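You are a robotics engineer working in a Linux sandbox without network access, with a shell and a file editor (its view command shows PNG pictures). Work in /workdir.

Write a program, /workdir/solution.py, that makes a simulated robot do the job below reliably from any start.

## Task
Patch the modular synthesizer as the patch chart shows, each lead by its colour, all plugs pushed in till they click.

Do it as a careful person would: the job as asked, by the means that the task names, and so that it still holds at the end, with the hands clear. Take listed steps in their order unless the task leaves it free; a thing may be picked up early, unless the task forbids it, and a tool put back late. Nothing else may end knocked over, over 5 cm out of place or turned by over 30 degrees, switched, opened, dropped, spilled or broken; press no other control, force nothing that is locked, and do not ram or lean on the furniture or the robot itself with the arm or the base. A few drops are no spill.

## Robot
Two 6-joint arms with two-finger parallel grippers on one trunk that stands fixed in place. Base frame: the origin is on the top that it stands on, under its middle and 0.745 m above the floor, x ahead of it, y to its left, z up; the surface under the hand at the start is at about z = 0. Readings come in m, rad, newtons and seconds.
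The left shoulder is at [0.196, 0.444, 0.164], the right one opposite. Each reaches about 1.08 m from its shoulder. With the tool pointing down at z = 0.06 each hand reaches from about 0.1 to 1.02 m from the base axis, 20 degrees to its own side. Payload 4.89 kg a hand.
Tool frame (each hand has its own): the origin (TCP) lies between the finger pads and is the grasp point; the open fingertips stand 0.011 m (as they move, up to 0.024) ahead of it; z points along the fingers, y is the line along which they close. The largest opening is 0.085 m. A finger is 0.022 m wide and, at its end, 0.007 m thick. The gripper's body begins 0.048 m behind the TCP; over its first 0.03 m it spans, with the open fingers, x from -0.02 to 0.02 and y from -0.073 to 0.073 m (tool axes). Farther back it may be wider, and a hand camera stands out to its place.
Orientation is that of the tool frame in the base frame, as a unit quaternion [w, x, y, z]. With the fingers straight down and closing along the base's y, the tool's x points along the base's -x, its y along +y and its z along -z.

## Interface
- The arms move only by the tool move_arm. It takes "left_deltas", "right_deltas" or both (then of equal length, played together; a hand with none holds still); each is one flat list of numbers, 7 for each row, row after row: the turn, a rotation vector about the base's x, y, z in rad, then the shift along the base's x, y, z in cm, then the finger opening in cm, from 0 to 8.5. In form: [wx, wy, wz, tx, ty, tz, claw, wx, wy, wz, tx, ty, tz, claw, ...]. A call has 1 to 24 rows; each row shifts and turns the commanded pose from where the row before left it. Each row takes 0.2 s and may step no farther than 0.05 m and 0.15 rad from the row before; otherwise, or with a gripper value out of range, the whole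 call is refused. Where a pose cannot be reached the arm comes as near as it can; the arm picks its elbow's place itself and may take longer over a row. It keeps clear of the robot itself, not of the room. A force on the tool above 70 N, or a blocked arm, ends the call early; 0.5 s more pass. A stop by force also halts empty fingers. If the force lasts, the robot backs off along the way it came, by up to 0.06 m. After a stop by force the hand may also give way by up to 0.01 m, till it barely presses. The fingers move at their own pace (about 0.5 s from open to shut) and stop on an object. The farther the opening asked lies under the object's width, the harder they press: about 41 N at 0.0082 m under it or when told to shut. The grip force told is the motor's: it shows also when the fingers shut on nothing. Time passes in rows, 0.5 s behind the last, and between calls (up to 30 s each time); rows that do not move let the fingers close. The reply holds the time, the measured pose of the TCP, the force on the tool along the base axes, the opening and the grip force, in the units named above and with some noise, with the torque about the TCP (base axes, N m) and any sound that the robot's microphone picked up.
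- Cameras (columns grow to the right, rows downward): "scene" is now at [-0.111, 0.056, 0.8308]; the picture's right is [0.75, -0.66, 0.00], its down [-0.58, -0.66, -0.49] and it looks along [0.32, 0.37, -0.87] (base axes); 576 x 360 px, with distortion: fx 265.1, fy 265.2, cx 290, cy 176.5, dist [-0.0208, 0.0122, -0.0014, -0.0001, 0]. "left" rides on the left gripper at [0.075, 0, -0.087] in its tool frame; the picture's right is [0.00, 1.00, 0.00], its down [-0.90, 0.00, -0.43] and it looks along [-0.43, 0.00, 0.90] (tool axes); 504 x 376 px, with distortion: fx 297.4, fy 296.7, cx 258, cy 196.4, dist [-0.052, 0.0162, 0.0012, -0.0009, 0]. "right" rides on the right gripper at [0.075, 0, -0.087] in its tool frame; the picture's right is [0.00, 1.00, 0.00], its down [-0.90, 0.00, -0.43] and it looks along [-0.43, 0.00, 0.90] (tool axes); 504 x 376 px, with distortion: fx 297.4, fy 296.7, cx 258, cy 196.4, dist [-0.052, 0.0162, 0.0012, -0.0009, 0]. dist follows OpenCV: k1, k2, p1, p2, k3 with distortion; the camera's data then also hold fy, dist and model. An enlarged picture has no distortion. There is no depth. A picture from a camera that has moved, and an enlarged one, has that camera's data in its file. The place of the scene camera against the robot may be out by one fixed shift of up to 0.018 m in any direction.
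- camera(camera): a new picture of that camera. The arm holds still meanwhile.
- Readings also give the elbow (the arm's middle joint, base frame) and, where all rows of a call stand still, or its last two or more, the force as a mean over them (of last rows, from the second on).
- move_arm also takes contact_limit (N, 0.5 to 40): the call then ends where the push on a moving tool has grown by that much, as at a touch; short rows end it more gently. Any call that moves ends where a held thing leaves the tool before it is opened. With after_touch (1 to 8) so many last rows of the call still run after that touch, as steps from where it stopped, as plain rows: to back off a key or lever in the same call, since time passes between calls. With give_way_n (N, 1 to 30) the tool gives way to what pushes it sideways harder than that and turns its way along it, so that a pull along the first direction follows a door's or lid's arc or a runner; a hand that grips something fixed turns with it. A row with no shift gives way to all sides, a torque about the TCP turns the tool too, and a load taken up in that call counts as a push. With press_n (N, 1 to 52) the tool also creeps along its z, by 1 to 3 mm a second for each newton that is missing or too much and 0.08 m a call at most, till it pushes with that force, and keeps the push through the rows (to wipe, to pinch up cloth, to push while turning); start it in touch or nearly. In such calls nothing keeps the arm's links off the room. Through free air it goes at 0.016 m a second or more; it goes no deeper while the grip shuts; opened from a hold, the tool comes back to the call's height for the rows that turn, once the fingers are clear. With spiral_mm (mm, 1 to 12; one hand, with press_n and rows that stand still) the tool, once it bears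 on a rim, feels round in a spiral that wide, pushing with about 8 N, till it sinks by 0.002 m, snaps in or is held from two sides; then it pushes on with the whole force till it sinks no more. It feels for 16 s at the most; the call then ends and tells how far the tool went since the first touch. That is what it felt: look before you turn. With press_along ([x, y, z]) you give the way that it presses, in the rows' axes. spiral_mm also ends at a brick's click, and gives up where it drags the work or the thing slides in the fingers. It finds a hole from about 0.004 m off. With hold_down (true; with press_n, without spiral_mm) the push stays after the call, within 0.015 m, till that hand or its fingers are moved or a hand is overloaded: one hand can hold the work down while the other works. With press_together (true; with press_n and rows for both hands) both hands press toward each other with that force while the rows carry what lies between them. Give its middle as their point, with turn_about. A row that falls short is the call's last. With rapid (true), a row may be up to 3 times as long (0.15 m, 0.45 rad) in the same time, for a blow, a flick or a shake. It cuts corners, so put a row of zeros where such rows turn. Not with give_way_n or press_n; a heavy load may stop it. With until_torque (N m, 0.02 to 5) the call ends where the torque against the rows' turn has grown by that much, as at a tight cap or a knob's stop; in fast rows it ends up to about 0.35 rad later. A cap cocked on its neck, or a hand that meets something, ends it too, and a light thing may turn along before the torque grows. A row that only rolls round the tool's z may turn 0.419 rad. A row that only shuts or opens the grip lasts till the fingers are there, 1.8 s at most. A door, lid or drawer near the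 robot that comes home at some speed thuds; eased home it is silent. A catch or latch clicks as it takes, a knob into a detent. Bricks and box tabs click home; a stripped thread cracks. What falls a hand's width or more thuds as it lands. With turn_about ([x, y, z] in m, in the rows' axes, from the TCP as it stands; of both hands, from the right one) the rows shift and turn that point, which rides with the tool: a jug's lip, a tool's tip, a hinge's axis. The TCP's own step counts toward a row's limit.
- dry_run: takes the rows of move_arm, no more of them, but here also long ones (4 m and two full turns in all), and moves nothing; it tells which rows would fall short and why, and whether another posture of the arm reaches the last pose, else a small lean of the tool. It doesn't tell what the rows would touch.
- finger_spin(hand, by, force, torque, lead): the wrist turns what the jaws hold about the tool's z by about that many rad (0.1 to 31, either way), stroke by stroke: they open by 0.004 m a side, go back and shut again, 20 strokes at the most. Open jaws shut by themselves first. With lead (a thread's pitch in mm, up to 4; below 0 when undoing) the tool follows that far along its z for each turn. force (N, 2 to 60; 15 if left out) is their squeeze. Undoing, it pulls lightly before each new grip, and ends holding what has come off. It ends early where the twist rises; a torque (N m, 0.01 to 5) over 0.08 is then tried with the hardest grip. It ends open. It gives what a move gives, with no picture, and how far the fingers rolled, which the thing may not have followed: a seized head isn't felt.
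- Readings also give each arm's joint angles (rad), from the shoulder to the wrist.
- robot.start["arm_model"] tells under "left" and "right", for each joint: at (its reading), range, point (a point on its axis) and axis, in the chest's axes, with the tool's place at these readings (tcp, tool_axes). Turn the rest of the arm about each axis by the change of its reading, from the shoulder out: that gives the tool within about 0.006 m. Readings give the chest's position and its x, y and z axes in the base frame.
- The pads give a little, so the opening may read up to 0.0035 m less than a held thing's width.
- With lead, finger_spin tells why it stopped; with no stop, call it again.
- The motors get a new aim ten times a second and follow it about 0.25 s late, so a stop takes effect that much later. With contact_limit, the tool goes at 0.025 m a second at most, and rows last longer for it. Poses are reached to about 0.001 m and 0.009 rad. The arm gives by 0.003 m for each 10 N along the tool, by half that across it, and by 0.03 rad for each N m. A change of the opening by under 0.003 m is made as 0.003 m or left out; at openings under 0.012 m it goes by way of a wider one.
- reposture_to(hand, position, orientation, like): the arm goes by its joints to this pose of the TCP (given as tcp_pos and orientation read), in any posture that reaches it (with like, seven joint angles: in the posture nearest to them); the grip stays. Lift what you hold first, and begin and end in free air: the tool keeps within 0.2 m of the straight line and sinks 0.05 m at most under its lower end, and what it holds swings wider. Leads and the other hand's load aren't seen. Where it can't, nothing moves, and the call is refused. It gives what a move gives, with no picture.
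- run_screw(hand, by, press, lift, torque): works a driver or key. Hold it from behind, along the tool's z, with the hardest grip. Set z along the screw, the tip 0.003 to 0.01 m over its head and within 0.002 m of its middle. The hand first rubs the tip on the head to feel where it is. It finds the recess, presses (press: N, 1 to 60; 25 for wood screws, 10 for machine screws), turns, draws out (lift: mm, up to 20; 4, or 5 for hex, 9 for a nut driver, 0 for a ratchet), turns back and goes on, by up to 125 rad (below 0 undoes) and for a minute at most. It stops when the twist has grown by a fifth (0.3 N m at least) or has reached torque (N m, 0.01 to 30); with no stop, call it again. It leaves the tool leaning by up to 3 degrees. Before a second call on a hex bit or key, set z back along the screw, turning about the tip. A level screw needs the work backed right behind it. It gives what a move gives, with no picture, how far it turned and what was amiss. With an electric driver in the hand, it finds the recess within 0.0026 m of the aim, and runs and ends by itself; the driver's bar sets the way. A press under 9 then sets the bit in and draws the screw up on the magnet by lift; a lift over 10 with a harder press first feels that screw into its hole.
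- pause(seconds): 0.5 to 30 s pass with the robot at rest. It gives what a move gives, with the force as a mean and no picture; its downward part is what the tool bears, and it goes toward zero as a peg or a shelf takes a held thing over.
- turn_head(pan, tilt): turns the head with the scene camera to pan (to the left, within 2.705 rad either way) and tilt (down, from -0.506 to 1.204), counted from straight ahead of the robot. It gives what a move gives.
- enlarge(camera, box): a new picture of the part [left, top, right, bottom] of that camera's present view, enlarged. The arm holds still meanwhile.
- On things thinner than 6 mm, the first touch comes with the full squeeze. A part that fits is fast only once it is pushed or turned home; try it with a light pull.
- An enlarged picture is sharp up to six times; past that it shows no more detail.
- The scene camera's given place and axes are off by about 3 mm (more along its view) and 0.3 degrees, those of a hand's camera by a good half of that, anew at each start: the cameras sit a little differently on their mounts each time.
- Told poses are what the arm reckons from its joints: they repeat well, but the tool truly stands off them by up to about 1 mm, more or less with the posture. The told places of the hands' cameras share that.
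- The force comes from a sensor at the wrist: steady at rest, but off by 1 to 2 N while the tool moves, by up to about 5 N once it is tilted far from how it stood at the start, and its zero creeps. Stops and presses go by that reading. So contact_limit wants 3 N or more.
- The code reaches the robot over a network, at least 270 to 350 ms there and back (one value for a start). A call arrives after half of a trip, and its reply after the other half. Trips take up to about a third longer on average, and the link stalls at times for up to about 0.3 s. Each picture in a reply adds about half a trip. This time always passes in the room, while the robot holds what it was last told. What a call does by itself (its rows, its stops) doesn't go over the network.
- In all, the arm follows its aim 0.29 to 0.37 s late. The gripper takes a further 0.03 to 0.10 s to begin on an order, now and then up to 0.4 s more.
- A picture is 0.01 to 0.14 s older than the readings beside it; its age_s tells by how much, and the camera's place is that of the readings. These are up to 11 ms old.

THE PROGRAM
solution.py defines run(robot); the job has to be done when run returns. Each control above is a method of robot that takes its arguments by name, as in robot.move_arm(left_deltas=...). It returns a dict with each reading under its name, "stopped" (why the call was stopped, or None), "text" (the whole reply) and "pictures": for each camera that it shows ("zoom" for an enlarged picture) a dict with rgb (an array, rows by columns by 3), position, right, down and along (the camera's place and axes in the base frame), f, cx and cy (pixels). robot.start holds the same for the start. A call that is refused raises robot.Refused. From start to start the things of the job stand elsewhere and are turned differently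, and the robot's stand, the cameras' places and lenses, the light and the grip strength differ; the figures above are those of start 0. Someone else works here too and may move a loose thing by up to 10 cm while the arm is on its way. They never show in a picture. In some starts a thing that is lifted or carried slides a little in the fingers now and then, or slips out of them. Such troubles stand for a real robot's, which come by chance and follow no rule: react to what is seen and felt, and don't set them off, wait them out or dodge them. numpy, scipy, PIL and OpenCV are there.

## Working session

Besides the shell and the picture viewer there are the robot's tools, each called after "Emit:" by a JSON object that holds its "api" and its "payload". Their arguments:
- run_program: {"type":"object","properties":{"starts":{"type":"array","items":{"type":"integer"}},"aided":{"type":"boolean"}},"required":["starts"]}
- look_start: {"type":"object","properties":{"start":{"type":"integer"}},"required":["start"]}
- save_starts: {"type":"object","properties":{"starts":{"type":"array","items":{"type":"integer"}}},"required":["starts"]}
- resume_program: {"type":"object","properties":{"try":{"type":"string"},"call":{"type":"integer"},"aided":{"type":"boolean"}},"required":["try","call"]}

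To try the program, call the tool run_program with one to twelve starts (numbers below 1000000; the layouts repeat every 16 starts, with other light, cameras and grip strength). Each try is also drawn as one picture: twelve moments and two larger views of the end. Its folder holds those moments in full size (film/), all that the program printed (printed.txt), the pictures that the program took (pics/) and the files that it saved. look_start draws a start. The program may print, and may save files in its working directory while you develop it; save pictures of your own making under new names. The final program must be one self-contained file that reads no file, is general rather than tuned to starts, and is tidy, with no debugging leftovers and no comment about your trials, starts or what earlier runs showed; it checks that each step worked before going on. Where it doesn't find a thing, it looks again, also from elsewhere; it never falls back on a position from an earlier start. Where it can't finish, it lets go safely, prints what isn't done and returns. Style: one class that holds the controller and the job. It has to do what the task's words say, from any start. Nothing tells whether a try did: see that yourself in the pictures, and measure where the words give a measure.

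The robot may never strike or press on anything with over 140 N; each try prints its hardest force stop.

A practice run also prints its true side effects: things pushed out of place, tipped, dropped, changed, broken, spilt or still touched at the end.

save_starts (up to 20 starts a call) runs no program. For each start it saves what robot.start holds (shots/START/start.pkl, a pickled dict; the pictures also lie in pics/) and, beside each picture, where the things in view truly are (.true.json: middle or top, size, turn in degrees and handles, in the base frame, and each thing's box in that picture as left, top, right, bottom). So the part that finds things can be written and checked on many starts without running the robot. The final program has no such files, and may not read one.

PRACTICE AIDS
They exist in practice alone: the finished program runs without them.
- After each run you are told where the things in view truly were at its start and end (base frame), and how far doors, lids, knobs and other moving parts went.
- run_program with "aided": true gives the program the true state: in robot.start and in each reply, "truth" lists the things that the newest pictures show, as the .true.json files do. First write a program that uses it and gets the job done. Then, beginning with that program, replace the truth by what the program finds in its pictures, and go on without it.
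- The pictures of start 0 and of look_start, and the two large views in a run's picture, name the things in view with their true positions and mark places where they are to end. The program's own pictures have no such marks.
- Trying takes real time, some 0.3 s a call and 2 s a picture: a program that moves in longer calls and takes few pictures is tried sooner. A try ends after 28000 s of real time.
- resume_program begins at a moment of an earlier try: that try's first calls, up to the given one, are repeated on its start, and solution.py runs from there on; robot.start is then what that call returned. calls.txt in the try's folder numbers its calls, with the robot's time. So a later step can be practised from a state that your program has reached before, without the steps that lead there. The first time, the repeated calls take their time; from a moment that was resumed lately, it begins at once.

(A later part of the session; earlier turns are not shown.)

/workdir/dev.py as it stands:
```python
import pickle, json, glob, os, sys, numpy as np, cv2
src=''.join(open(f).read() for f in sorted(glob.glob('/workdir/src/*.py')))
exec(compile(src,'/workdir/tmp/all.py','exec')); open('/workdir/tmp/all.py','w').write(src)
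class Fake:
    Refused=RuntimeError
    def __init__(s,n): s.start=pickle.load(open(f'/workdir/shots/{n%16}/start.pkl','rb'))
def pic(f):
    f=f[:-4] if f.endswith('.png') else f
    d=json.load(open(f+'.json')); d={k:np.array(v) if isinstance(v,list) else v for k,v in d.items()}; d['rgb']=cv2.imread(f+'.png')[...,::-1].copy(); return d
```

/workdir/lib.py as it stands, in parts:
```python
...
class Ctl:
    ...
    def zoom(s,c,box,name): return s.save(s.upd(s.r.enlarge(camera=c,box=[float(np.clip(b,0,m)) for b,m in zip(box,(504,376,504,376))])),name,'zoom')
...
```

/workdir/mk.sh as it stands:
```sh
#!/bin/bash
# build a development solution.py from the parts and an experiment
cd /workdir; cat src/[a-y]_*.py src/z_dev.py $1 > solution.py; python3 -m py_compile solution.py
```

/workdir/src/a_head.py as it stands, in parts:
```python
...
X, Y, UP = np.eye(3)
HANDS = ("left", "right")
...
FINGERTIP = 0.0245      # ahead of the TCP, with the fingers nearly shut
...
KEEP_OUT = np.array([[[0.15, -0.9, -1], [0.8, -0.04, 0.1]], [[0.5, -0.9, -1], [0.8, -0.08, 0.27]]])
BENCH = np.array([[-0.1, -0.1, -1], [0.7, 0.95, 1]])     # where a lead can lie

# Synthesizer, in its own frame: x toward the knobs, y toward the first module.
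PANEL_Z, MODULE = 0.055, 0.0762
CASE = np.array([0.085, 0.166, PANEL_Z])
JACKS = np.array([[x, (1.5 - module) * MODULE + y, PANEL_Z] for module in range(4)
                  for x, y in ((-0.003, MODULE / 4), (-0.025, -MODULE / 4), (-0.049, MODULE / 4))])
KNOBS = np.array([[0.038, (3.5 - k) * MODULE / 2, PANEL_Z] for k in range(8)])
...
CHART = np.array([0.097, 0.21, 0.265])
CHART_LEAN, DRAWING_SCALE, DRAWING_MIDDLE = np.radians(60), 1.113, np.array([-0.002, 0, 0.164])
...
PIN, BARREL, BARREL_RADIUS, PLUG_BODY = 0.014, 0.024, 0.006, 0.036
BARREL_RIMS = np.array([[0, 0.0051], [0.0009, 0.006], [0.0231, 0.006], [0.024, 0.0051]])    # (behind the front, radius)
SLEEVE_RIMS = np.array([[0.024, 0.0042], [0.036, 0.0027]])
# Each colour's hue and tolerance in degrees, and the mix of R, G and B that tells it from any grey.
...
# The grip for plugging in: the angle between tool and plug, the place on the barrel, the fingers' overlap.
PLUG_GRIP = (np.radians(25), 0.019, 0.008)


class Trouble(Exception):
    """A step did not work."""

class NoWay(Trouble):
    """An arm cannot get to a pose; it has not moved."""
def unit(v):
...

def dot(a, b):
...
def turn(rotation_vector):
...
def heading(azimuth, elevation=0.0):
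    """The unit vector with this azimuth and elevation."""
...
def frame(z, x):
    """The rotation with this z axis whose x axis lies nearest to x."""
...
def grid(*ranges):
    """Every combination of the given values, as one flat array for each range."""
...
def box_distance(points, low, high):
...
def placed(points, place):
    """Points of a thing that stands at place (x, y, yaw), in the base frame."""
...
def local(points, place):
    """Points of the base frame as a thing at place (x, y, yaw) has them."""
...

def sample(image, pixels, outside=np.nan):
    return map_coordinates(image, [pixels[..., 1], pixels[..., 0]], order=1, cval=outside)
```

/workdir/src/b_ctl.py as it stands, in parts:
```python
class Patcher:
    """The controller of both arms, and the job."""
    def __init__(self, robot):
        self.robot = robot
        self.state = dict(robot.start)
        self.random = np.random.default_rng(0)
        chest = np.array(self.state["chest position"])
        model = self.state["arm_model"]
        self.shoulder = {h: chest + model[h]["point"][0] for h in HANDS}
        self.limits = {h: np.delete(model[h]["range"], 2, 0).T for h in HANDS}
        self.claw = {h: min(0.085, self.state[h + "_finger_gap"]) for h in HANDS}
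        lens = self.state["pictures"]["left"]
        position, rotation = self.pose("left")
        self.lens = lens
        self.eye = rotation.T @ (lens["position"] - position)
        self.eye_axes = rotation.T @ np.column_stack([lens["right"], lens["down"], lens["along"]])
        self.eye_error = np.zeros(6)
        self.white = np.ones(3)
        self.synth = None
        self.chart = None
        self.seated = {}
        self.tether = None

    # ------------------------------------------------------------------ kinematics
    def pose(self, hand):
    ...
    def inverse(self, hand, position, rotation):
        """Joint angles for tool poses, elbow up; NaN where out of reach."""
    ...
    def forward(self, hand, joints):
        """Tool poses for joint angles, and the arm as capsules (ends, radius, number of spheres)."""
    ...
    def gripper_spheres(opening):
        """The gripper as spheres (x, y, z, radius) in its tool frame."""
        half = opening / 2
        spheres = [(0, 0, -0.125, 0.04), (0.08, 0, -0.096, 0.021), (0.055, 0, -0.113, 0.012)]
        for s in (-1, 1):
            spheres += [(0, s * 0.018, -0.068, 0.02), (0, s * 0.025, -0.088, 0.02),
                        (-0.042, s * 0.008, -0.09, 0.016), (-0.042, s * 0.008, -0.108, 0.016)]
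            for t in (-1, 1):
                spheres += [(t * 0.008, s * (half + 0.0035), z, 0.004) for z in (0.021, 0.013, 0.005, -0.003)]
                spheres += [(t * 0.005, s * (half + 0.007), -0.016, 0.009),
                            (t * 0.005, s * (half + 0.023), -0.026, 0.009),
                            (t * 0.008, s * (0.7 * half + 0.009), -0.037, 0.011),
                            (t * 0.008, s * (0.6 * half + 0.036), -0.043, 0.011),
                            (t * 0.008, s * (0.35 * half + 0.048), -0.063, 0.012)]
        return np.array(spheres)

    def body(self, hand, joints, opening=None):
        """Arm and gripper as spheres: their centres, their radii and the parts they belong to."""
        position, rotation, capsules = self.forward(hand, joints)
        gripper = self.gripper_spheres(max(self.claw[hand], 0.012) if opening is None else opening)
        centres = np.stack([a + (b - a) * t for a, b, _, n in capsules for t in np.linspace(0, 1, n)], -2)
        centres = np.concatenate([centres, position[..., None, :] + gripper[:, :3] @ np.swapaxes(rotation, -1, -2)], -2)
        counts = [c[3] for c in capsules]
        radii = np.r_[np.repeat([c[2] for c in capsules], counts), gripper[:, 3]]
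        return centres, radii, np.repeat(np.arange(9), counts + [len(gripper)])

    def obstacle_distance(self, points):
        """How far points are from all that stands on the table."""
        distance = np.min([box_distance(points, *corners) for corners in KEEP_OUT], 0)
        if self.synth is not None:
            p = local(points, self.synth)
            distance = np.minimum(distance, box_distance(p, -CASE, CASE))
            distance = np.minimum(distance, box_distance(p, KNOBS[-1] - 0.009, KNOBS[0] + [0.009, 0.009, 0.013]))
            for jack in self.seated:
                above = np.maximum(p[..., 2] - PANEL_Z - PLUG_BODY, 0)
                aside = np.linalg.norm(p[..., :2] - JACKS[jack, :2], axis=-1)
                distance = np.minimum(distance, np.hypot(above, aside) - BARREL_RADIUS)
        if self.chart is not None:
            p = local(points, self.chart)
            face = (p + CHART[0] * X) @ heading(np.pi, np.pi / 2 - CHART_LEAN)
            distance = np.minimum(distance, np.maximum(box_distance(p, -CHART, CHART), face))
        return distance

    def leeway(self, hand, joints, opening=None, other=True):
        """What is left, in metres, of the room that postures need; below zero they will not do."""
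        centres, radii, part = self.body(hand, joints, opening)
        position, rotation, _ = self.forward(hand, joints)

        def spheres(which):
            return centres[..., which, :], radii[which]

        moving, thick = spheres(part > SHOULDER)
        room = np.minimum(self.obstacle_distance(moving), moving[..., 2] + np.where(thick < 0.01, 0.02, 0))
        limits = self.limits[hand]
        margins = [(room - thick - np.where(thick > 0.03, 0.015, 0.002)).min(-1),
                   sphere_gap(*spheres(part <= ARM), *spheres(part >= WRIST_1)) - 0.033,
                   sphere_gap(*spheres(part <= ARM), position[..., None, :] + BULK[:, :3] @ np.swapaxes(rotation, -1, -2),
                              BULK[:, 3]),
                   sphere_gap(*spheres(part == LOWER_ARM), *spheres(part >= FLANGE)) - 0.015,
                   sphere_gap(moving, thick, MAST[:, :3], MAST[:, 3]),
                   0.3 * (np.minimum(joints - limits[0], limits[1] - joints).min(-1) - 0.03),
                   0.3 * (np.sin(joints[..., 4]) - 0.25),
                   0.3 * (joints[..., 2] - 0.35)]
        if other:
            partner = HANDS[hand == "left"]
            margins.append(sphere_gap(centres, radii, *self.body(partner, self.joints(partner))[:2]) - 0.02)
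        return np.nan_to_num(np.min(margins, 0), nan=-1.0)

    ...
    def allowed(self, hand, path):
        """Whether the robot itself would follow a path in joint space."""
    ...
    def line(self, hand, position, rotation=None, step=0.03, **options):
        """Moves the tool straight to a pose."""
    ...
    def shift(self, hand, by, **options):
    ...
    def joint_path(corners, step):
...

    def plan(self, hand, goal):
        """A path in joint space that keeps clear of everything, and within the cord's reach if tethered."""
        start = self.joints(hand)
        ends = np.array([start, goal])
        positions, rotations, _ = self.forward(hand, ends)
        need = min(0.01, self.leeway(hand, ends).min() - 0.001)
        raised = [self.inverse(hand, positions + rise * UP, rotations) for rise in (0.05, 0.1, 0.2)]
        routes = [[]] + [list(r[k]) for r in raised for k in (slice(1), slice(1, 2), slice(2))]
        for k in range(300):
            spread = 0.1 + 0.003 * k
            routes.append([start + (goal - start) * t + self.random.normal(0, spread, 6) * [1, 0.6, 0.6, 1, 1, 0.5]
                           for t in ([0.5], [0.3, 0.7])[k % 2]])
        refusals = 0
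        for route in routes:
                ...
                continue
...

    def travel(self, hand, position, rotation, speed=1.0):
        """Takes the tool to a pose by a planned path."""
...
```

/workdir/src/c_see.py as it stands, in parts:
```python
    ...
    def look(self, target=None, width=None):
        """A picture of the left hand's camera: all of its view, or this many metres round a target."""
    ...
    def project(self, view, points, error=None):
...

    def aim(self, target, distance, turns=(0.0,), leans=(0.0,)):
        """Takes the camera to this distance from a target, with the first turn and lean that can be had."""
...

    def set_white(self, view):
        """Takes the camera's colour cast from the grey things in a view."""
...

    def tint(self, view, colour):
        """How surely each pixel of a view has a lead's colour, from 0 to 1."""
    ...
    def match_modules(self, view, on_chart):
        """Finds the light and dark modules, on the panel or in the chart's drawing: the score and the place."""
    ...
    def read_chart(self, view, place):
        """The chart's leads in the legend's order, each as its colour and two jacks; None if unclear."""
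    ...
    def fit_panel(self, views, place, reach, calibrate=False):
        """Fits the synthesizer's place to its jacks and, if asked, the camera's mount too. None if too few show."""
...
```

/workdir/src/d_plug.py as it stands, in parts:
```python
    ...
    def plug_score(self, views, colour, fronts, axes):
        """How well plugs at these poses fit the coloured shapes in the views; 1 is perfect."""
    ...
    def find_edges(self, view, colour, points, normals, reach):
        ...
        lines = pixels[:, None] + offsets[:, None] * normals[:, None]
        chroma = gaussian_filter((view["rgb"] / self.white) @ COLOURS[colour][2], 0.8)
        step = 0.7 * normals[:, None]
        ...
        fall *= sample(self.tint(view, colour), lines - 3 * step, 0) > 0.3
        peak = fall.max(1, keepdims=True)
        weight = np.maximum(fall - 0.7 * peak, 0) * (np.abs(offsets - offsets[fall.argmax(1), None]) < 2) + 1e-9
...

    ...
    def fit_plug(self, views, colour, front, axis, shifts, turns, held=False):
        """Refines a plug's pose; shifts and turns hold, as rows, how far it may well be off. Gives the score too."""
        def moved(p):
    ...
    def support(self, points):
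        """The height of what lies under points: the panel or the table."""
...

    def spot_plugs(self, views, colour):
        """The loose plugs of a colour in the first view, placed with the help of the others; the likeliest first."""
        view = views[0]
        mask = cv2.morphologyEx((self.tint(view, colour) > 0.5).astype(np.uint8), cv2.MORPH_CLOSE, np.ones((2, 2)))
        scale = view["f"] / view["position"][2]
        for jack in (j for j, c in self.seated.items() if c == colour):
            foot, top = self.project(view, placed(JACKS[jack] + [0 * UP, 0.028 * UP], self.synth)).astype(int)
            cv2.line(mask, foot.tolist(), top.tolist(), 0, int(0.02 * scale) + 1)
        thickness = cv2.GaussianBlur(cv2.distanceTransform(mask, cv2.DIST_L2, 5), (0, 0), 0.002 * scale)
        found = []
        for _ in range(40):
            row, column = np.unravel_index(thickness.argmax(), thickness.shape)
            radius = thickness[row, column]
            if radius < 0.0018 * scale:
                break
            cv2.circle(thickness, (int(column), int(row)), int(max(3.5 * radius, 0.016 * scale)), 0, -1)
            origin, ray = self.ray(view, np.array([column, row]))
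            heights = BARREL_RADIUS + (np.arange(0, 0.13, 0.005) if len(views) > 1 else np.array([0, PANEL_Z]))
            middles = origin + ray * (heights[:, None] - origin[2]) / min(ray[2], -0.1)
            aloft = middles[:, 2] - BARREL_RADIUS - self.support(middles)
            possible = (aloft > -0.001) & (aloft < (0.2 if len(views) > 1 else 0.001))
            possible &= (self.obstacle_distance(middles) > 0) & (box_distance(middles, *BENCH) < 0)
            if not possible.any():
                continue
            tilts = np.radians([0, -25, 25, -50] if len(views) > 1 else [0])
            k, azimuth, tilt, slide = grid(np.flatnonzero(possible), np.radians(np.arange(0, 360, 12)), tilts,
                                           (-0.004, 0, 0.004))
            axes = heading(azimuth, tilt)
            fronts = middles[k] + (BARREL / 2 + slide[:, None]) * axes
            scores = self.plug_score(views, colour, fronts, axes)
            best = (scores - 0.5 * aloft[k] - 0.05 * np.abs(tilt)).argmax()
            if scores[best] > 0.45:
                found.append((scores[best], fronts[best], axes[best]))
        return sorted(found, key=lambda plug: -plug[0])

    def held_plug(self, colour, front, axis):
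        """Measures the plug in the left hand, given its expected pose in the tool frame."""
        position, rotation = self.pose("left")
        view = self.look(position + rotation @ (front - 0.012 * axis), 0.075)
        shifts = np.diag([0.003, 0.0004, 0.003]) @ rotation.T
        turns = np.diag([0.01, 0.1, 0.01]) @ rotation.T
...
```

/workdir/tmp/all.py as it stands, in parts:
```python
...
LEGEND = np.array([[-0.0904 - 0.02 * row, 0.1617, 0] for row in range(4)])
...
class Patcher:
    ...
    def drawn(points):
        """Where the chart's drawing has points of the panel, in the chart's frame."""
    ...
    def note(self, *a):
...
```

View /workdir/tmp/a.png

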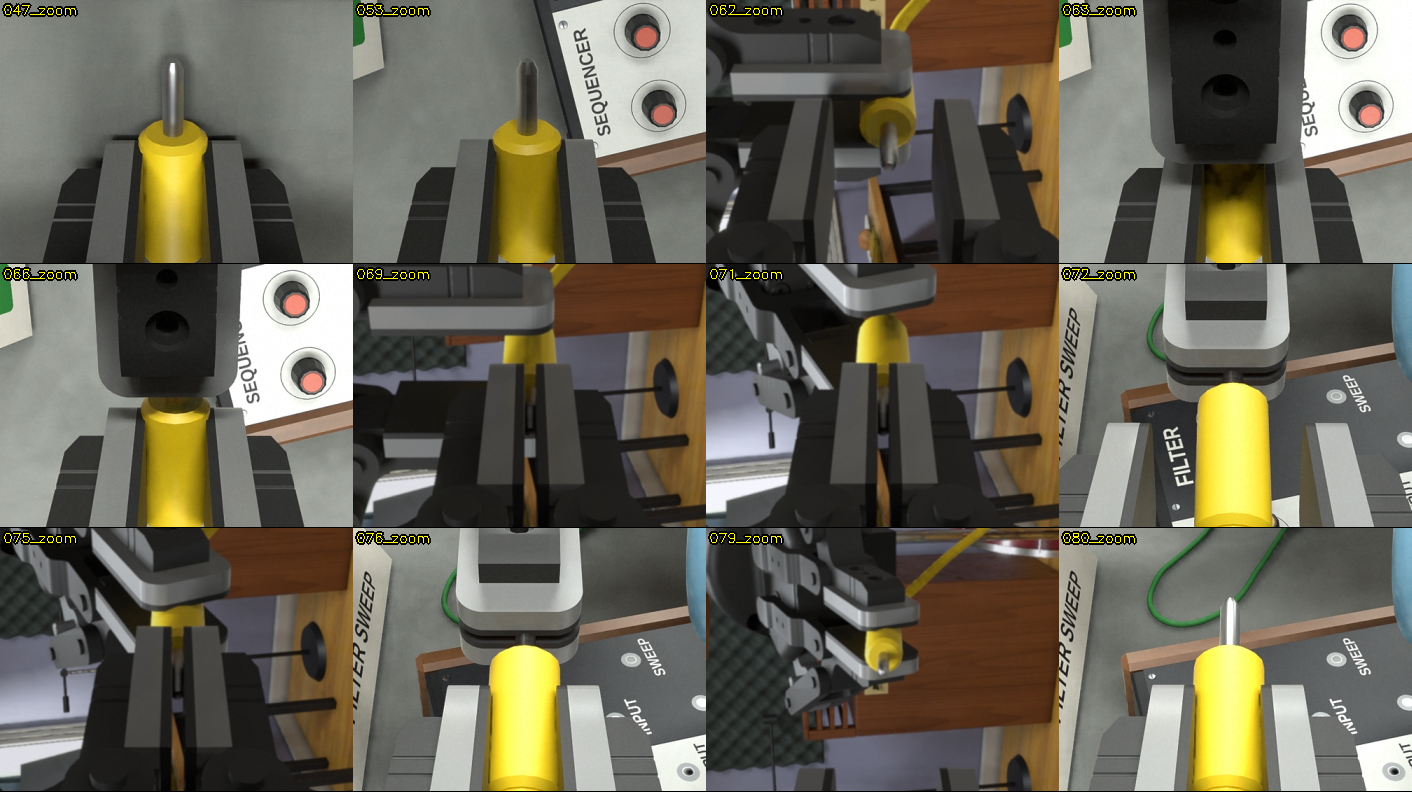

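```bash
cd /workdir && cp -r src tmp/src_v1 && python3 - <<'E'
import re
def sub(f,a,b):
    s=open(f).read(); assert s.count(a)==1,(f,a,s.count(a)); open(f,'w').write(s.replace(a,b))
A,B,C,D='src/a_head.py','src/b_ctl.py','src/c_see.py','src/d_plug.py'
sub(A,'''BENCH = np.array([[-0.1, -0.1, -1], [0.7, 0.95, 1]])     # where a lead can lie
''','''BENCH = np.array([[-0.1, -0.1, -1], [0.7, 0.95, 1]])        # where a lead can lie
UNSEEN = np.array([[0.3, -0.1, -1], [0.8, 0.95, 0.28]])     # kept out of till the chart is found
REST = {"left": np.array([0.42, 0.45, 0.45]), "right": np.array([0.42, -0.2, 0.45])}
''')
sub(A,'''BARREL_RIMS = np.array([[0, 0.0051], [0.0009, 0.006], [0.0231, 0.006], [0.024, 0.0051]])    # (behind the front, radius)
''','''BARREL_RIMS = np.array([[0, 0.0049], [0.001, 0.0059], [0.023, 0.0059], [0.024, 0.0049]])    # (behind the front, radius)
''')
sub(A,'''PLUG_GRIP = (np.radians(25), 0.019, 0.008)
''','''PLUG_GRIP = (np.radians(25), 0.019, 0.008)
OPEN = 0.024            # the fingers' opening round a plug
# A cord runs straight on to TAIL behind a plug's front. The two such points of a lead may be SLACK apart.
TAIL, SLACK = 0.066, 0.175
''')
sub(A,'''def sample(image''','''def hold_for(angle, place, overlap):
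    """A plug's front and axis in the tool frame, gripped at this angle and place with this overlap."""
    axis = heading(0, np.pi / 2 - angle)
    return np.multiply.outer(FINGERTIP - overlap, UP) + np.asarray(place)[..., None] * axis, axis


def gripping(front, axis, side, hold):
    """The tool pose that has a plug, held so, at this pose, with the hand toward this side of it."""
    rotation = frame(axis, side) @ np.swapaxes(frame(hold[1], np.cross(Y, hold[1])), -1, -2)
    return front - dot(rotation, hold[0][..., None, :]), rotation


def sample(image''')
sub(B,'''        self.seated = {}
        self.tether = None
''','''        self.leads = []
        self.seated = {}        # jack: colour
        self.hold = None        # front and axis of the plug in the left hand, in the tool frame
        self.tether = None      # the point that the cord of that plug is tied to
''')
sub(B,'''            for t in (-1, 1):
                spheres += [(t * 0.008, s * (half + 0.0035), z, 0.004) for z in (0.021, 0.013, 0.005, -0.003)]
''','''            for t in (-1, 1):
                spheres += [(t * 0.0105, s * (half + y), FINGERTIP, 0) for y in (0, 0.007)]
                spheres += [(t * 0.007, s * (half + 0.0035), z, 0.004) for z in (0.019, 0.012, 0.005, -0.003)]
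''')
sub(B,'''        """Arm and gripper as spheres: their centres, their radii and the parts they belong to."""
        position, rotation, capsules = self.forward(hand, joints)
        gripper = self.gripper_spheres(max(self.claw[hand], 0.012) if opening is None else opening)
''','''        """Arm and gripper, as it is or empty with this opening, as spheres: their centres, radii and parts."""
        position, rotation, capsules = self.forward(hand, joints)
        gripper = self.gripper_spheres(max(self.claw[hand], 0.012) if opening is None else opening)
        if hand == "left" and opening is None and self.hold is not None:
            gripper = np.vstack([gripper, np.r_[self.hold[0] + (PIN - 0.003) * self.hold[1], 0.004]])
''')
s=open(B).read()
i=s.index('    def obstacle_distance'); j=s.index('    def leeway')
s=s[:i]+'''    def chart_distance(self, points):
        if self.chart is None:
            return box_distance(points, *UNSEEN)
        p = local(points, self.chart)
        return np.maximum(box_distance(p, -CHART, CHART), (p + CHART[0] * X) @ heading(np.pi, np.pi / 2 - CHART_LEAN))

    def jack_distance(self, points, height):
        """How far points are from the seated plugs, taken to be this high."""
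        feet = placed(JACKS[list(self.seated)], self.synth)
        offsets = points[..., None, :] - feet
        offsets[..., 2] = np.maximum(offsets[..., 2] - height, 0)
        return np.linalg.norm(offsets, axis=-1).min(-1, initial=1) - BARREL_RADIUS

    def obstacle_distance(self, points):
        """How far points are from the table and all that stands on it."""
        distances = [points[..., 2], self.chart_distance(points)] + [box_distance(points, *box) for box in KEEP_OUT]
        if self.synth is not None:
            p = local(points, self.synth)
            knobs = np.linalg.norm(np.abs(p[..., :2] % [1e3, MODULE / 2] - [KNOBS[0, 0], MODULE / 4]), axis=-1) - 0.007
            distances += [box_distance(p, -CASE, CASE), self.jack_distance(points, PLUG_BODY - BARREL_RADIUS),
                          np.maximum(knobs, box_distance(p, -CASE, CASE + [0, 0, 0.013]))]
        return np.min(distances, 0)

'''+s[j:]
open(B,'w').write(s)
sub(B,'''        room = np.minimum(self.obstacle_distance(moving), moving[..., 2] + np.where(thick < 0.01, 0.02, 0))
        limits = self.limits[hand]
        margins = [(room - thick - np.where(thick > 0.03, 0.015, 0.002)).min(-1),
''','''        limits = self.limits[hand]
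        margins = [(self.obstacle_distance(moving) - thick - np.select([thick > 0.03, thick > 0], [0.015, 0.002], 0.001)).min(-1),
''')
s=open(B).read()
i=s.index('    def plan('); j=s.index('    def travel')
s=s[:i]+'''    def routes(self, hand, start, goal):
        """Lists of postures to pass between two others, the plainest first."""
        positions, rotations, _ = self.forward(hand, np.array([start, goal]))
        share = np.linspace(0, 1, 22)[1:-1, None]
        swing = Rotation.from_matrix(rotations[1] @ rotations[0].T).as_rotvec()
        straight = self.inverse(hand, positions[0] + share * np.diff(positions, axis=0), turn(share * swing) @ rotations[0])
        if np.abs(np.diff([start, *straight, goal], axis=0)).max() < 0.3:
            yield straight
        yield []
        for rise in (0.05, 0.1, 0.2):
            raised = self.inverse(hand, positions + rise * UP, rotations)
            yield from (raised[:1], raised[1:], raised)
        share = np.linspace(0, 1, 10)[1:-1, None]
        rotations = self.forward(hand, start + share * (goal - start))[1]
        for k in range(40):
            bulge = np.sin(np.pi * share) * self.random.normal(0, 0.003 * k, 3)
            route = self.inverse(hand, positions[0] + share * np.diff(positions, axis=0) + bulge, rotations)
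            if np.abs(np.diff([start, *route, goal], axis=0)).max() < 0.9:
                yield route
        for k in range(300):
            yield [start + (goal - start) * t + self.random.normal(0, 0.1 + 0.003 * k, 6) * [1, 0.6, 0.6, 1, 1, 0.5]
                   for t in ([0.5], [0.3, 0.7])[k % 2]]

    def stretch(self, positions, rotations):
        """How much of a tethered cord's slack these poses of the left hand take."""
        return np.linalg.norm(positions + rotations @ (self.hold[0] - TAIL * self.hold[1]) - self.tether, axis=-1)

    def plan(self, hand, goal):
        """A path in joint space that keeps clear of everything, and within the cord's reach if tethered."""
        start = self.joints(hand)
        need = min(0.01, self.leeway(hand, np.array([start, goal])).min() - 0.001)
        refusals = 0
        for route in self.routes(hand, start, goal):
            if np.isnan(route).any():
                continue
            path = self.joint_path([start, *route, goal], 0.06)
            if hand == "left" and self.hold is not None and self.tether is not None:
                stretch = self.stretch(*self.forward(hand, path)[:2])
                if stretch.max() > max(SLACK, stretch[0], stretch[-1]) + 0.005:
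                    continue
            if self.leeway(hand, path).min() >= need:
                if self.allowed(hand, path):
                    return self.joint_path([start, *route, goal], 0.004)
                refusals += 1
                self.note("refused", self.leeway(hand, goal), goal)
                if refusals == 4:
                    break
        raise NoWay(f"no free way for the {hand} arm")

'''+s[j:]
s+='''
    def travel_to_best(self, hand, positions, rotations, costs):
        """Takes the tool to the cheapest of these poses that it can get to, and returns its index."""
        order = [k for k in np.argsort(costs) if np.isfinite(costs[k])]
        for k in order[:3] + order[3::max(len(order) // 5, 1)]:
            try:
                self.travel(hand, positions[k], rotations[k])
                return k
            except NoWay:
                continue
        raise NoWay(f"the {hand} arm finds no pose that will do")

    def rest(self, hand):
        """Takes a hand up and out of the way."""
        self.travel(hand, REST[hand], frame(-UP, -X) if hand == "left" else frame(Y - 0.15 * UP, X))

'''
open(B,'w').write(s)

s=open(C).read()
i=s.index('    def aim('); j=s.index('    def set_white')
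s=s[:i]+'''    def aim(self, target, distance, sight=-UP, turns=np.radians(np.arange(-180, 180, 20))):
        """Takes the camera to this distance from a target, looking about this way, the hand turned by one of these."""
        slant, azimuth, yaw = grid((0, 0.15, 0.3, 0.5), np.radians(np.arange(0, 360, 45)), turns)
        sights = unit(unit(sight) + slant[:, None] * heading(azimuth))
        rotations = frame(sights, -heading(yaw)) @ frame(self.eye_axes @ [0, -0.2, 1], X).T
        positions = target - distance * sights - rotations @ self.eye
        joints = self.inverse("left", positions, rotations)
        costs = 5 * slant + np.abs(joints - self.joints("left")).max(1)
        costs[(self.leeway("left", joints) < 0.008) | ((slant == 0) & (azimuth > 0))] = np.inf
        self.travel_to_best("left", positions, rotations, costs)

'''+s[j:]
open(C,'w').write(s)

s=open(D).read()
i=s.index('        chroma = gaussian_filter'); j=s.index('        peak = fall.max')
s=s[:i]+'''        step, tint = 0.7 * normals[:, None], self.tint(view, colour)
        channels = gaussian_filter(view["rgb"].astype(float), (0.8, 0.8, 0)).transpose(2, 0, 1)
        fall = np.nan_to_num(np.linalg.norm([sample(c, lines - step) - sample(c, lines + step) for c in channels], axis=0))
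        fall *= (sample(tint, lines - 4 * step, 0) > 0.3) & (sample(tint, lines + 4 * step, 1) < 0.7)
'''+s[j:]
i=s.index('    def spot_plugs(')
s=s[:i]+'''    def spot_plugs(self, views, colour):
        """The loose plugs of a colour in the first view, placed with the help of the others; the likeliest first."""
        view, stereo = views[0], len(views) > 1
        mask = cv2.morphologyEx((self.tint(view, colour) > 0.5).astype(np.uint8), cv2.MORPH_CLOSE, np.ones((2, 2)))
        scale = view["f"] / view["position"][2]
        for jack in (j for j, c in self.seated.items() if c == colour):
            foot, top = self.project(view, placed(JACKS[jack] + [0 * UP, 0.028 * UP], self.synth))
            if np.abs([foot, top]).max() < 1e4:
                cv2.line(mask, foot.astype(int).tolist(), top.astype(int).tolist(), 0, int(0.02 * scale) + 1)
        thickness = cv2.GaussianBlur(cv2.distanceTransform(mask, cv2.DIST_L2, 5), (0, 0), 0.002 * scale)
        found = []
        for _ in range(30):
            row, column = np.unravel_index(thickness.argmax(), thickness.shape)
            radius = thickness[row, column]
            if radius < 0.0024 * scale:
                break
            cv2.circle(thickness, (int(column), int(row)), int(max(3.5 * radius, 0.016 * scale)), 0, -1)
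            origin, ray = self.ray(view, np.array([column, row]))
            heights = BARREL_RADIUS + np.arange(0.15, -0.001, -0.005)
            middles = origin + ray * (heights[:, None] - origin[2]) / min(ray[2], -0.1)
            aloft = heights - BARREL_RADIUS - self.support(middles)
            possible = np.logical_and.accumulate((self.chart_distance(middles) > 0) & (aloft > -0.001))
            possible &= (box_distance(middles, *BENCH) < 0) & (stereo | (aloft < 0.001))
            if not possible.any():
                continue
            tilts = np.radians([0, -25, 25, -50, -75] if stereo else [0])
            k, azimuth, tilt, slide = grid(np.flatnonzero(possible), np.radians(np.arange(0, 360, 12)), tilts,
                                           (-0.004, 0, 0.004))
            axes = heading(azimuth, tilt)
            fronts = middles[k] + (BARREL / 2 + slide[:, None]) * axes
            scores = self.plug_score(views, colour, fronts, axes)
            best = (scores - 0.5 * aloft[k] - 0.05 * np.abs(tilt)).argmax()
            if scores[best] > 0.5:
                found.append((scores[best], fronts[best], axes[best]))
        found.sort(key=lambda plug: -plug[0])
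        middles = [front - BARREL / 2 * axis for _, front, axis in found]
        return [plug for k, plug in enumerate(found) if all(np.linalg.norm(middles[k] - m) > 0.024 for m in middles[:k])]

    def check_hold(self, colour):
        """Measures the plug in the left hand anew; returns how far the tip of its pin has moved."""
        position, rotation = self.pose("left")
        front, axis = position + rotation @ self.hold[0], rotation @ self.hold[1]
        view = self.look(front - 0.014 * axis, 0.08)
        sight = unit(front - view["position"])
        shifts = np.array([0.001 * sight, 0.0003 * rotation[:, 1], 0.004 * np.cross(rotation[:, 1], sight)])
        turns = np.diag([0.01, 0.04, 0.01]) @ rotation.T
        score, seen, pointing = self.fit_plug([view], colour, front, axis, shifts, turns, held=True)
        self.note("held", score, (seen - front) @ rotation * 1000, np.degrees(np.cross(axis, pointing) @ rotation))
        if score < 0.6:
            raise Trouble(f"the {colour} plug is not in the fingers as it should be")
        self.hold = (seen - position) @ rotation, pointing @ rotation
        return np.linalg.norm(seen - front + PIN * (pointing - axis))

'''
open(D,'w').write(s)
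E
cat > src/e_job.py <<'E'
    # ------------------------------------------------------------------ finding things

    def overviews(self, middle, sight):
        """Yields wide views of a place and of its surroundings."""
        for dx, dy in ((0, 0), (0, 0.12), (0, -0.12), (0.1, 0), (-0.08, 0), (0.08, 0.2), (0.08, -0.2)):
            try:
                self.aim(middle + [dx, dy, 0], 0.44, sight, turns=(0, -0.3, 0.3))
            except NoWay:
                continue
            yield self.look()

    def find_chart(self):
        """Finds the chart and reads the leads from it."""
        for view in self.overviews(np.array([0.52, 0.46, 0.14]), 0.4 * X - UP):
            self.set_white(view)
            score, place = self.match_modules(view, on_chart=True)
            leads = self.read_chart(view, place) if score > 0.6 else None
            self.note("chart", score, place, leads)
            if leads:
                self.chart, self.leads = place, leads
                return
        raise Trouble("the patch chart cannot be read")

    def find_synth(self, calibrate=False):
        """Finds the synthesizer from above, then measures its jacks from close by."""
        for view in self.overviews(np.array([0.3, 0.45, PANEL_Z]), 0.15 * X - UP):
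            score, place = self.match_modules(view, on_chart=False)
            self.note("synth", score, place)
            if score < 0.7:
                continue
            self.synth, views = place, []
            for y, turns in ((0.08, [0]), (-0.08, [0]), (0.08, [-1.5, -1.2, -0.9]), (-0.08, [1.5, 1.2, 0.9]))[:2 + 2 * calibrate]:
                target = placed(np.array([-0.025, y, PANEL_Z]), place)
                try:
                    self.aim(target, 0.28, turns=turns)
                except NoWay:
                    continue
                views.append(self.look(target, 0.2))
            place = self.fit_panel(views, place, 0.007, calibrate)
            if place is not None:
                self.synth = place
                return
        raise Trouble("the synthesizer is not to be found")

E
cat > exp4.py <<'E'
def run(robot):
    c=Patcher(robot)
    for h in HANDS:
        c.claw[h]=OPEN; c.shift(h,max(0.36-c.pose(h)[0][2],0)*UP)
    c.rest('right')
    c.find_chart(); c.find_synth(True)
    log=[]
    for side in (1,-1):
        for x in (-0.08,0.1):
            t=placed(np.array([x,side*0.29,0]),c.synth)
            try: c.aim(t,0.4)
            except NoWay: c.note('noway',t); continue
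            v=c.look(); log.append((dict(v),c.state.get('truth')))
    pickle.dump((c.synth,c.chart,c.eye_error,c.white,log),open('log.pkl','wb'))
E
./mk.sh exp4.py; python3 - <<'E'
from dev import *
c=Patcher(Fake(1))
for h in HANDS:
    q=c.inverse(h,REST[h],frame(-UP, -X) if h == "left" else frame(Y - 0.15 * UP, X)); print(q,c.leeway(h,q))
c.synth=np.array([0.3,0.45,0.1]); print(c.obstacle_distance(placed(KNOBS+0.013*UP,c.synth)),c.obstacle_distance(placed(KNOBS+0.008*UP+0.019*Y,c.synth)),c.obstacle_distance(placed(JACKS+0.008*UP,c.synth)))
E
```

```text
[-0.463  -0.3253  1.5705  1.2452  1.5708 -0.463 ] 0.06712726482612467
[-0.4343 -0.2153  1.7835  0.3399  0.4576  1.8803] 0.05322832382278127
[-0.0245 -0.0283 -0.0321 -0.0359 -0.0397 -0.0435 -0.0473 -0.0511] [-0.0226 -0.0264 -0.0302 -0.034  -0.0378 -0.0416 -0.0454 -0.0492] [ 0.008   0.008   0.008   0.008   0.008   0.008   0.0011  0.008   0.008  -0.0065  0.008   0.008 ]
```

```bash
cd /workdir && python3 - <<'E'
def sub(f,a,b):
    s=open(f).read(); assert s.count(a)==1,(f,a,s.count(a)); open(f,'w').write(s.replace(a,b))
B='src/b_ctl.py'
sub(B,'np.linalg.norm(np.abs(p[..., :2] % [1e3, MODULE / 2] - [KNOBS[0, 0], MODULE / 4]), axis=-1) - 0.007','np.hypot(p[..., 0] - KNOBS[0, 0], p[..., 1] % (MODULE / 2) - MODULE / 4) - 0.008')
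sub(B,'frame(-UP, -X) if hand == "left" else frame(Y - 0.15 * UP, X))','frame(-UP, -X if hand == "left" else Y))')
E
python3 - <<'E'
from dev import *
c=Patcher(Fake(1))
for x in (Y,-Y): q=c.inverse('right',REST['right'],frame(-UP,x)); print(q,c.leeway('right',q))
c.chart=np.array([0.55,0.45,0]);c.synth=np.array([0.3,0.45,0.1]); print(c.obstacle_distance(placed(KNOBS+0.013*UP,c.synth)),c.obstacle_distance(placed(KNOBS+0.008*UP+0.019*Y,c.synth)),c.obstacle_distance(placed(JACKS+0.008*UP,c.synth)))
E
```

```text
[ 0.2253 -0.1801  1.4665  1.2864  1.5708  1.7961] 0.06712726482612331
[ 0.2253 -0.1801  1.4665  1.2864  1.5708 -1.3455] 0.06712726482612331
[0. 0. 0. 0. 0. 0. 0. 0.] [0.008 0.008 0.008 0.008 0.008 0.008 0.008 0.008] [0.008 0.008 0.008 0.008 0.008 0.008 0.008 0.008 0.008 0.008 0.008 0.008]
```

```bash
cd /workdir && sed -i 's/frame(-UP, -X if hand == "left" else Y))/frame(-UP, -X if hand == "left" else -Y))/' src/b_ctl.py && ./mk.sh exp4.py
```

```text
(no output)
```

Emit:
{"api": "run_program", "payload": {"starts": [0,3,5,10], "aided": true}}

```text
start 0: the program crashed; ended at 37 s after 25 calls; force stops 0; side effects: none; picture: runs/012_start0/film.png
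truly, at the start (base frame, m): red synthesizer lead middle [0.126, 0.633, 0.003]; red jack plug middle [0.132, 0.729, 0.006], turned 162.0 degrees; red jack plug middle [0.181, 0.712, 0.006], turned -19.0 degrees; yellow synthesizer lead middle [0.337, 0.588, 0.002]; yellow jack plug middle [0.33, 0.675, 0.006], turned 164.0 degrees; yellow jack plug middle [0.38, 0.66, 0.006], turned -17.0 degrees; blue synthesizer lead middle [0.199, 0.242, 0.002]; blue jack plug middle [0.142, 0.174, 0.006], turned 173.0 degrees; blue jack plug middle [0.193, 0.167, 0.006], turned 172.0 degrees; green synthesizer lead middle [0.363, 0.263, 0.003]; green jack plug middle [0.376, 0.166, 0.006], turned 24.0 degrees; green jack plug middle [0.423, 0.188, 0.006], turned 22.0 degrees; longest diffuser block middle [0.315, -0.125, 0.048], turned -90.0 degrees; medium diffuser block middle [0.39, -0.2, 0.026], turned -90.0 degrees; patch chart middle [0.554, 0.473, 0.133], turned -86.0 degrees; long diffuser block middle [0.24, -0.125, 0.037], turned -90.0 degrees
truly, at the end (base frame, m): red synthesizer lead middle [0.126, 0.633, 0.003]; red jack plug middle [0.132, 0.729, 0.006], turned 162.0 degrees; red jack plug middle [0.181, 0.712, 0.006], turned -19.0 degrees; yellow synthesizer lead middle [0.337, 0.588, 0.002]; yellow jack plug middle [0.33, 0.675, 0.006], turned 164.0 degrees; yellow jack plug middle [0.38, 0.66, 0.006], turned -17.0 degrees; blue synthesizer lead middle [0.199, 0.242, 0.002]; blue jack plug middle [0.142, 0.174, 0.006], turned 173.0 degrees; blue jack plug middle [0.193, 0.167, 0.006], turned 172.0 degrees; green synthesizer lead middle [0.363, 0.263, 0.003]; green jack plug middle [0.376, 0.166, 0.006], turned 24.0 degrees; green jack plug middle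 [0.423, 0.188, 0.006], turned 22.0 degrees; long diffuser block middle [0.39, -0.275, 0.037], turned -90.0 degrees; longest diffuser block middle [0.315, -0.125, 0.048], turned -90.0 degrees; medium diffuser block middle [0.39, -0.2, 0.026], turned -90.0 degrees; medium diffuser block middle [0.315, -0.2, 0.026], turned -90.0 degrees
[12] chart 0.9347 [0.5507 0.4722 0.0664] None
[15] chart 0.9327 [0.5509 0.4719 0.0664] None
[19] chart 0.9313 [0.5514 0.4724 0.0592] None
[23] chart 0.9359 [0.5515 0.4727 0.062 ] None
[27] chart 0.7296 [0.5494 0.4719 0.086 ] None
[32] chart 0.8899 [0.5508 0.4719 0.0676] None
[37] chart 0.845 [0.5526 0.4731 0.0536] None
Traceback (most recent call last):
  File "solution.py", line 814, in run
    c.find_chart(); c.find_synth(True)
    ~~~~~~~~~~~~^^
  File "solution.py", line 755, in find_chart
    raise Trouble("the patch chart cannot be read")
<run_path>.Trouble: the patch chart cannot be read

start 3: the program crashed; ended at 38 s after 25 calls; force stops 0; side effects: none; picture: runs/012_start3/film.png
truly, at the start (base frame, m): red synthesizer lead middle [0.152, 0.574, 0.003]; red jack plug middle [0.102, 0.656, 0.006], turned -163.0 degrees; red jack plug middle [0.152, 0.671, 0.006], turned 16.0 degrees; yellow synthesizer lead middle [0.341, 0.607, 0.002]; yellow jack plug middle [0.331, 0.69, 0.006], turned 166.0 degrees; yellow jack plug middle [0.381, 0.678, 0.006], turned -14.0 degrees; blue synthesizer lead middle [0.077, 0.212, 0.003]; green synthesizer lead middle [0.31, 0.212, 0.003]; green jack plug middle [0.323, 0.116, 0.006], turned 21.0 degrees; green jack plug middle [0.371, 0.137, 0.006], turned -155.0 degrees; patch chart middle [0.526, 0.509, 0.133], turned -86.0 degrees; modular synthesizer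 middle [0.287, 0.424, 0.034], turned -81.0 degrees; longest diffuser block middle [0.315, -0.125, 0.048], turned -90.0 degrees; long diffuser block middle [0.24, -0.125, 0.037], turned -90.0 degrees; medium diffuser block middle [0.39, -0.2, 0.026], turned -90.0 degrees; medium diffuser block middle [0.315, -0.2, 0.026], turned -90.0 degrees
truly, at the end (base frame, m): red synthesizer lead middle [0.152, 0.574, 0.003]; red jack plug middle [0.102, 0.656, 0.006], turned -163.0 degrees; red jack plug middle [0.152, 0.671, 0.006], turned 16.0 degrees; yellow synthesizer lead middle [0.341, 0.607, 0.002]; yellow jack plug middle [0.331, 0.69, 0.006], turned 166.0 degrees; yellow jack plug middle [0.381, 0.678, 0.006], turned -14.0 degrees; blue synthesizer lead middle [0.077, 0.212, 0.003]; blue jack plug middle [0.098, 0.117, 0.006], turned -151.0 degrees; blue jack plug middle [0.144, 0.142, 0.006], turned -152.0 degrees; green synthesizer lead middle [0.31, 0.212, 0.003]; green jack plug middle [0.371, 0.137, 0.006], turned -155.0 degrees; long diffuser block middle [0.39, -0.275, 0.037], turned -90.0 degrees; longest diffuser block middle [0.315, -0.125, 0.048], turned -90.0 degrees; medium diffuser block middle [0.39, -0.2, 0.026], turned -90.0 degrees; medium diffuser block middle [0.315, -0.2, 0.026], turned -90.0 degrees; medium diffuser block middle [0.315, -0.275, 0.026], turned -90.0 degrees
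[11] chart 0.9344 [0.5235 0.5091 0.0788] None
[14] chart 0.9379 [0.5237 0.5091 0.0804] None
[19] chart 0.9169 [0.5238 0.5089 0.072 ] None
[23] chart 0.9058 [0.5249 0.5093 0.0732] None
[27] chart 0.8989 [0.5226 0.5087 0.0788] None
[32] chart 0.9359 [0.5245 0.509  0.0804] None
[37] chart 0.6135 [ 0.5364  0.3448 -0.0832] None
Traceback (most recent call last):
  File "solution.py", line 814, in run
    c.find_chart(); c.find_synth(True)
    ~~~~~~~~~~~~^^
  File "solution.py", line 755, in find_chart
    raise Trouble("the patch chart cannot be read")
<run_path>.Trouble: the patch chart cannot be read

start 5: the program ran to its end; ended at 50 s after 37 calls; force stops 0; side effects: none; picture: runs/012_start5/film.png
truly, at the start (base frame, m): red synthesizer lead middle [0.193, 0.69, 0.003]; red jack plug middle [0.218, 0.784, 0.006], turned 1.0 degrees; yellow synthesizer lead middle [0.354, 0.594, 0.002]; yellow jack plug middle [0.345, 0.665, 0.006], turned 177.0 degrees; yellow jack plug middle [0.396, 0.662, 0.006], turned 180.0 degrees; blue synthesizer lead middle [0.079, 0.118, 0.003]; blue jack plug middle [0.112, 0.027, 0.006], turned -143.0 degrees; blue jack plug middle [0.155, 0.057, 0.006], turned -144.0 degrees; green synthesizer lead middle [0.419, 0.14, 0.003]; green jack plug middle [0.423, 0.043, 0.006], turned 17.0 degrees; green jack plug middle [0.472, 0.058, 0.006], turned -162.0 degrees; longest diffuser block middle [0.315, -0.125, 0.048], turned -90.0 degrees; long diffuser block middle [0.24, -0.125, 0.037], turned -90.0 degrees; medium diffuser block middle [0.39, -0.2, 0.026], turned -90.0 degrees; medium diffuser block middle [0.315, -0.2, 0.026], turned -90.0 degrees; long diffuser block middle [0.24, -0.2, 0.037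], turned -90.0 degrees
truly, at the end (base frame, m): red synthesizer lead middle [0.193, 0.69, 0.003]; red jack plug middle [0.218, 0.784, 0.006], turned 1.0 degrees; yellow synthesizer lead middle [0.354, 0.594, 0.002]; yellow jack plug middle [0.345, 0.665, 0.006], turned 177.0 degrees; yellow jack plug middle [0.396, 0.662, 0.006], turned 180.0 degrees; blue synthesizer lead middle [0.079, 0.118, 0.003]; blue jack plug middle [0.112, 0.027, 0.006], turned -143.0 degrees; blue jack plug middle [0.155, 0.057, 0.006], turned -144.0 degrees; green synthesizer lead middle [0.419, 0.14, 0.003]; green jack plug middle [0.423, 0.043, 0.006], turned 17.0 degrees; green jack plug middle [0.472, 0.058, 0.006], turned -162.0 degrees; patch chart middle [0.565, 0.422, 0.133], turned -89.0 degrees; modular synthesizer middle [0.301, 0.419, 0.034], turned -85.0 degrees; longest diffuser block middle [0.315, -0.125, 0.048], turned -90.0 degrees; long diffuser block middle [0.39, -0.275, 0.037], turned -90.0 degrees; medium diffuser block middle [0.39, -0.2, 0.026], turned -90.0 degrees
[12] chart 0.9393 [0.5631 0.4213 0.0168] None
[15] chart 0.9342 [0.5625 0.4208 0.0128] [('red', [0, 3]), ('yellow', [1, 6]), ('blue', [4, 9]), ('green', [7, 10])]
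[19] synth 0.9289 [0.3    0.4201 0.086 ]
[34] panel [299.4748 419.1707  83.4526  -0.9811  -0.4435   1.4535   0.3257  -0.7588  -1.1216] 24 24 0.1075

start 10: the program crashed; ended at 34 s after 25 calls; force stops 0; side effects: none; picture: runs/012_start10/film.png
truly, at the start (base frame, m): red synthesizer lead middle [0.133, 0.723, 0.003]; yellow synthesizer lead middle [0.282, 0.667, 0.002]; yellow jack plug middle [0.257, 0.75, 0.006], turned 167.0 degrees; yellow jack plug middle [0.307, 0.738, 0.006], turned -13.0 degrees; blue synthesizer lead middle [0.063, 0.184, 0.003]; green synthesizer lead middle [0.287, 0.293, 0.002]; green jack plug middle [0.276, 0.201, 0.006], turned 12.0 degrees; green jack plug middle [0.326, 0.212, 0.006], turned -168.0 degrees; patch chart middle [0.481, 0.549, 0.133], turned -86.0 degrees; modular synthesizer middle [0.266, 0.486, 0.034], turned -90.0 degrees; longest diffuser block middle [0.265, -0.075, 0.048], turned -90.0 degrees; medium diffuser block middle [0.34, -0.15, 0.026], turned -90.0 degrees; medium diffuser block middle [0.265, -0.15, 0.026], turned -90.0 degrees; long diffuser block middle [0.34, -0.225, 0.037], turned -90.0 degrees; long diffuser block middle [0.19, -0.075, 0.037], turned -90.0 degrees; long diffuser block middle [0.19, -0.15, 0.037], turned -90.0 degrees
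truly, at the end (base frame, m): red synthesizer lead middle [0.133, 0.723, 0.003]; yellow synthesizer lead middle [0.282, 0.667, 0.002]; yellow jack plug middle [0.257, 0.75, 0.006], turned 167.0 degrees; yellow jack plug middle [0.307, 0.738, 0.006], turned -13.0 degrees; blue synthesizer lead middle [0.063, 0.184, 0.003]; blue jack plug middle [0.067, 0.087, 0.006], turned -161.0 degrees; blue jack plug middle [0.117, 0.103, 0.006], turned -162.0 degrees; green synthesizer lead middle [0.287, 0.293, 0.002]; green jack plug middle [0.276, 0.201, 0.006], turned 12.0 degrees; green jack plug middle [0.326, 0.212, 0.006], turned -168.0 degrees; long diffuser block middle [0.34, -0.225, 0.037], turned -90.0 degrees; leaflet middle [0.539, -0.38, 0.133], turned -90.0 degrees; medium diffuser block middle [0.34, -0.15, 0.026], turned -90.0 degrees; longest diffuser block middle [0.265, -0.075, 0.048], turned -90.0 degrees
[10] chart 0.9352 [0.4763 0.5502 0.072 ] None
[13] chart 0.9363 [0.4768 0.5494 0.0748] None
[17] chart 0.8464 [0.477  0.5508 0.0648] None
[21] chart 0.5873 [0.4894 0.381  0.0736] None
[24] chart 0.9266 [0.4763 0.5489 0.0732] None
[29] chart 0.9266 [0.4769 0.5492 0.0748] None
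[34] chart 0.5535 [0.5072 0.3973 0.0464] None
Traceback (most recent call last):
  File "solution.py", line 814, in run
    c.find_chart(); c.find_synth(True)
    ~~~~~~~~~~~~^^
  File "solution.py", line 755, in find_chart
    raise Trouble("the patch chart cannot be read")
<run_path>.Trouble: the patch chart cannot be read
```

```bash
cd /workdir && python3 - <<'E'
from dev import *
ims=[]
for s in (0,3,10,5):
    f=sorted(glob.glob(f'runs/012_start{s}/pics/*zoom.png'))[0]; v=pic(f); c=Patcher(Fake(s)); c.set_white(v)
    sc,pl=c.match_modules(v,True); im=v['rgb'][...,::-1].copy()
    P=c.project(v,placed(c.drawn(np.vstack([JACKS,LEGEND])),pl)); m=P.mean(0).astype(int)
    im=cv2.resize(im,None,fx=3,fy=3,interpolation=cv2.INTER_CUBIC)
    for p in P: cv2.circle(im,(p*3+1).astype(int).tolist(),1,(255,0,255),-1)
    y0=max(3*m[1]-250,0); ims.append(im[y0:y0+450,3*m[0]-380:3*m[0]+380]); print(c.white)
cv2.imwrite('tmp/a.png',np.vstack([np.hstack(ims[:2]),np.hstack(ims[2:])]))
E
```

```text
[0.9363 1.0107 1.053 ]
[0.9385 1.0031 1.0576]
[1.0276 0.9957 0.9746]
[1.0101 1.0261 0.9611]
```

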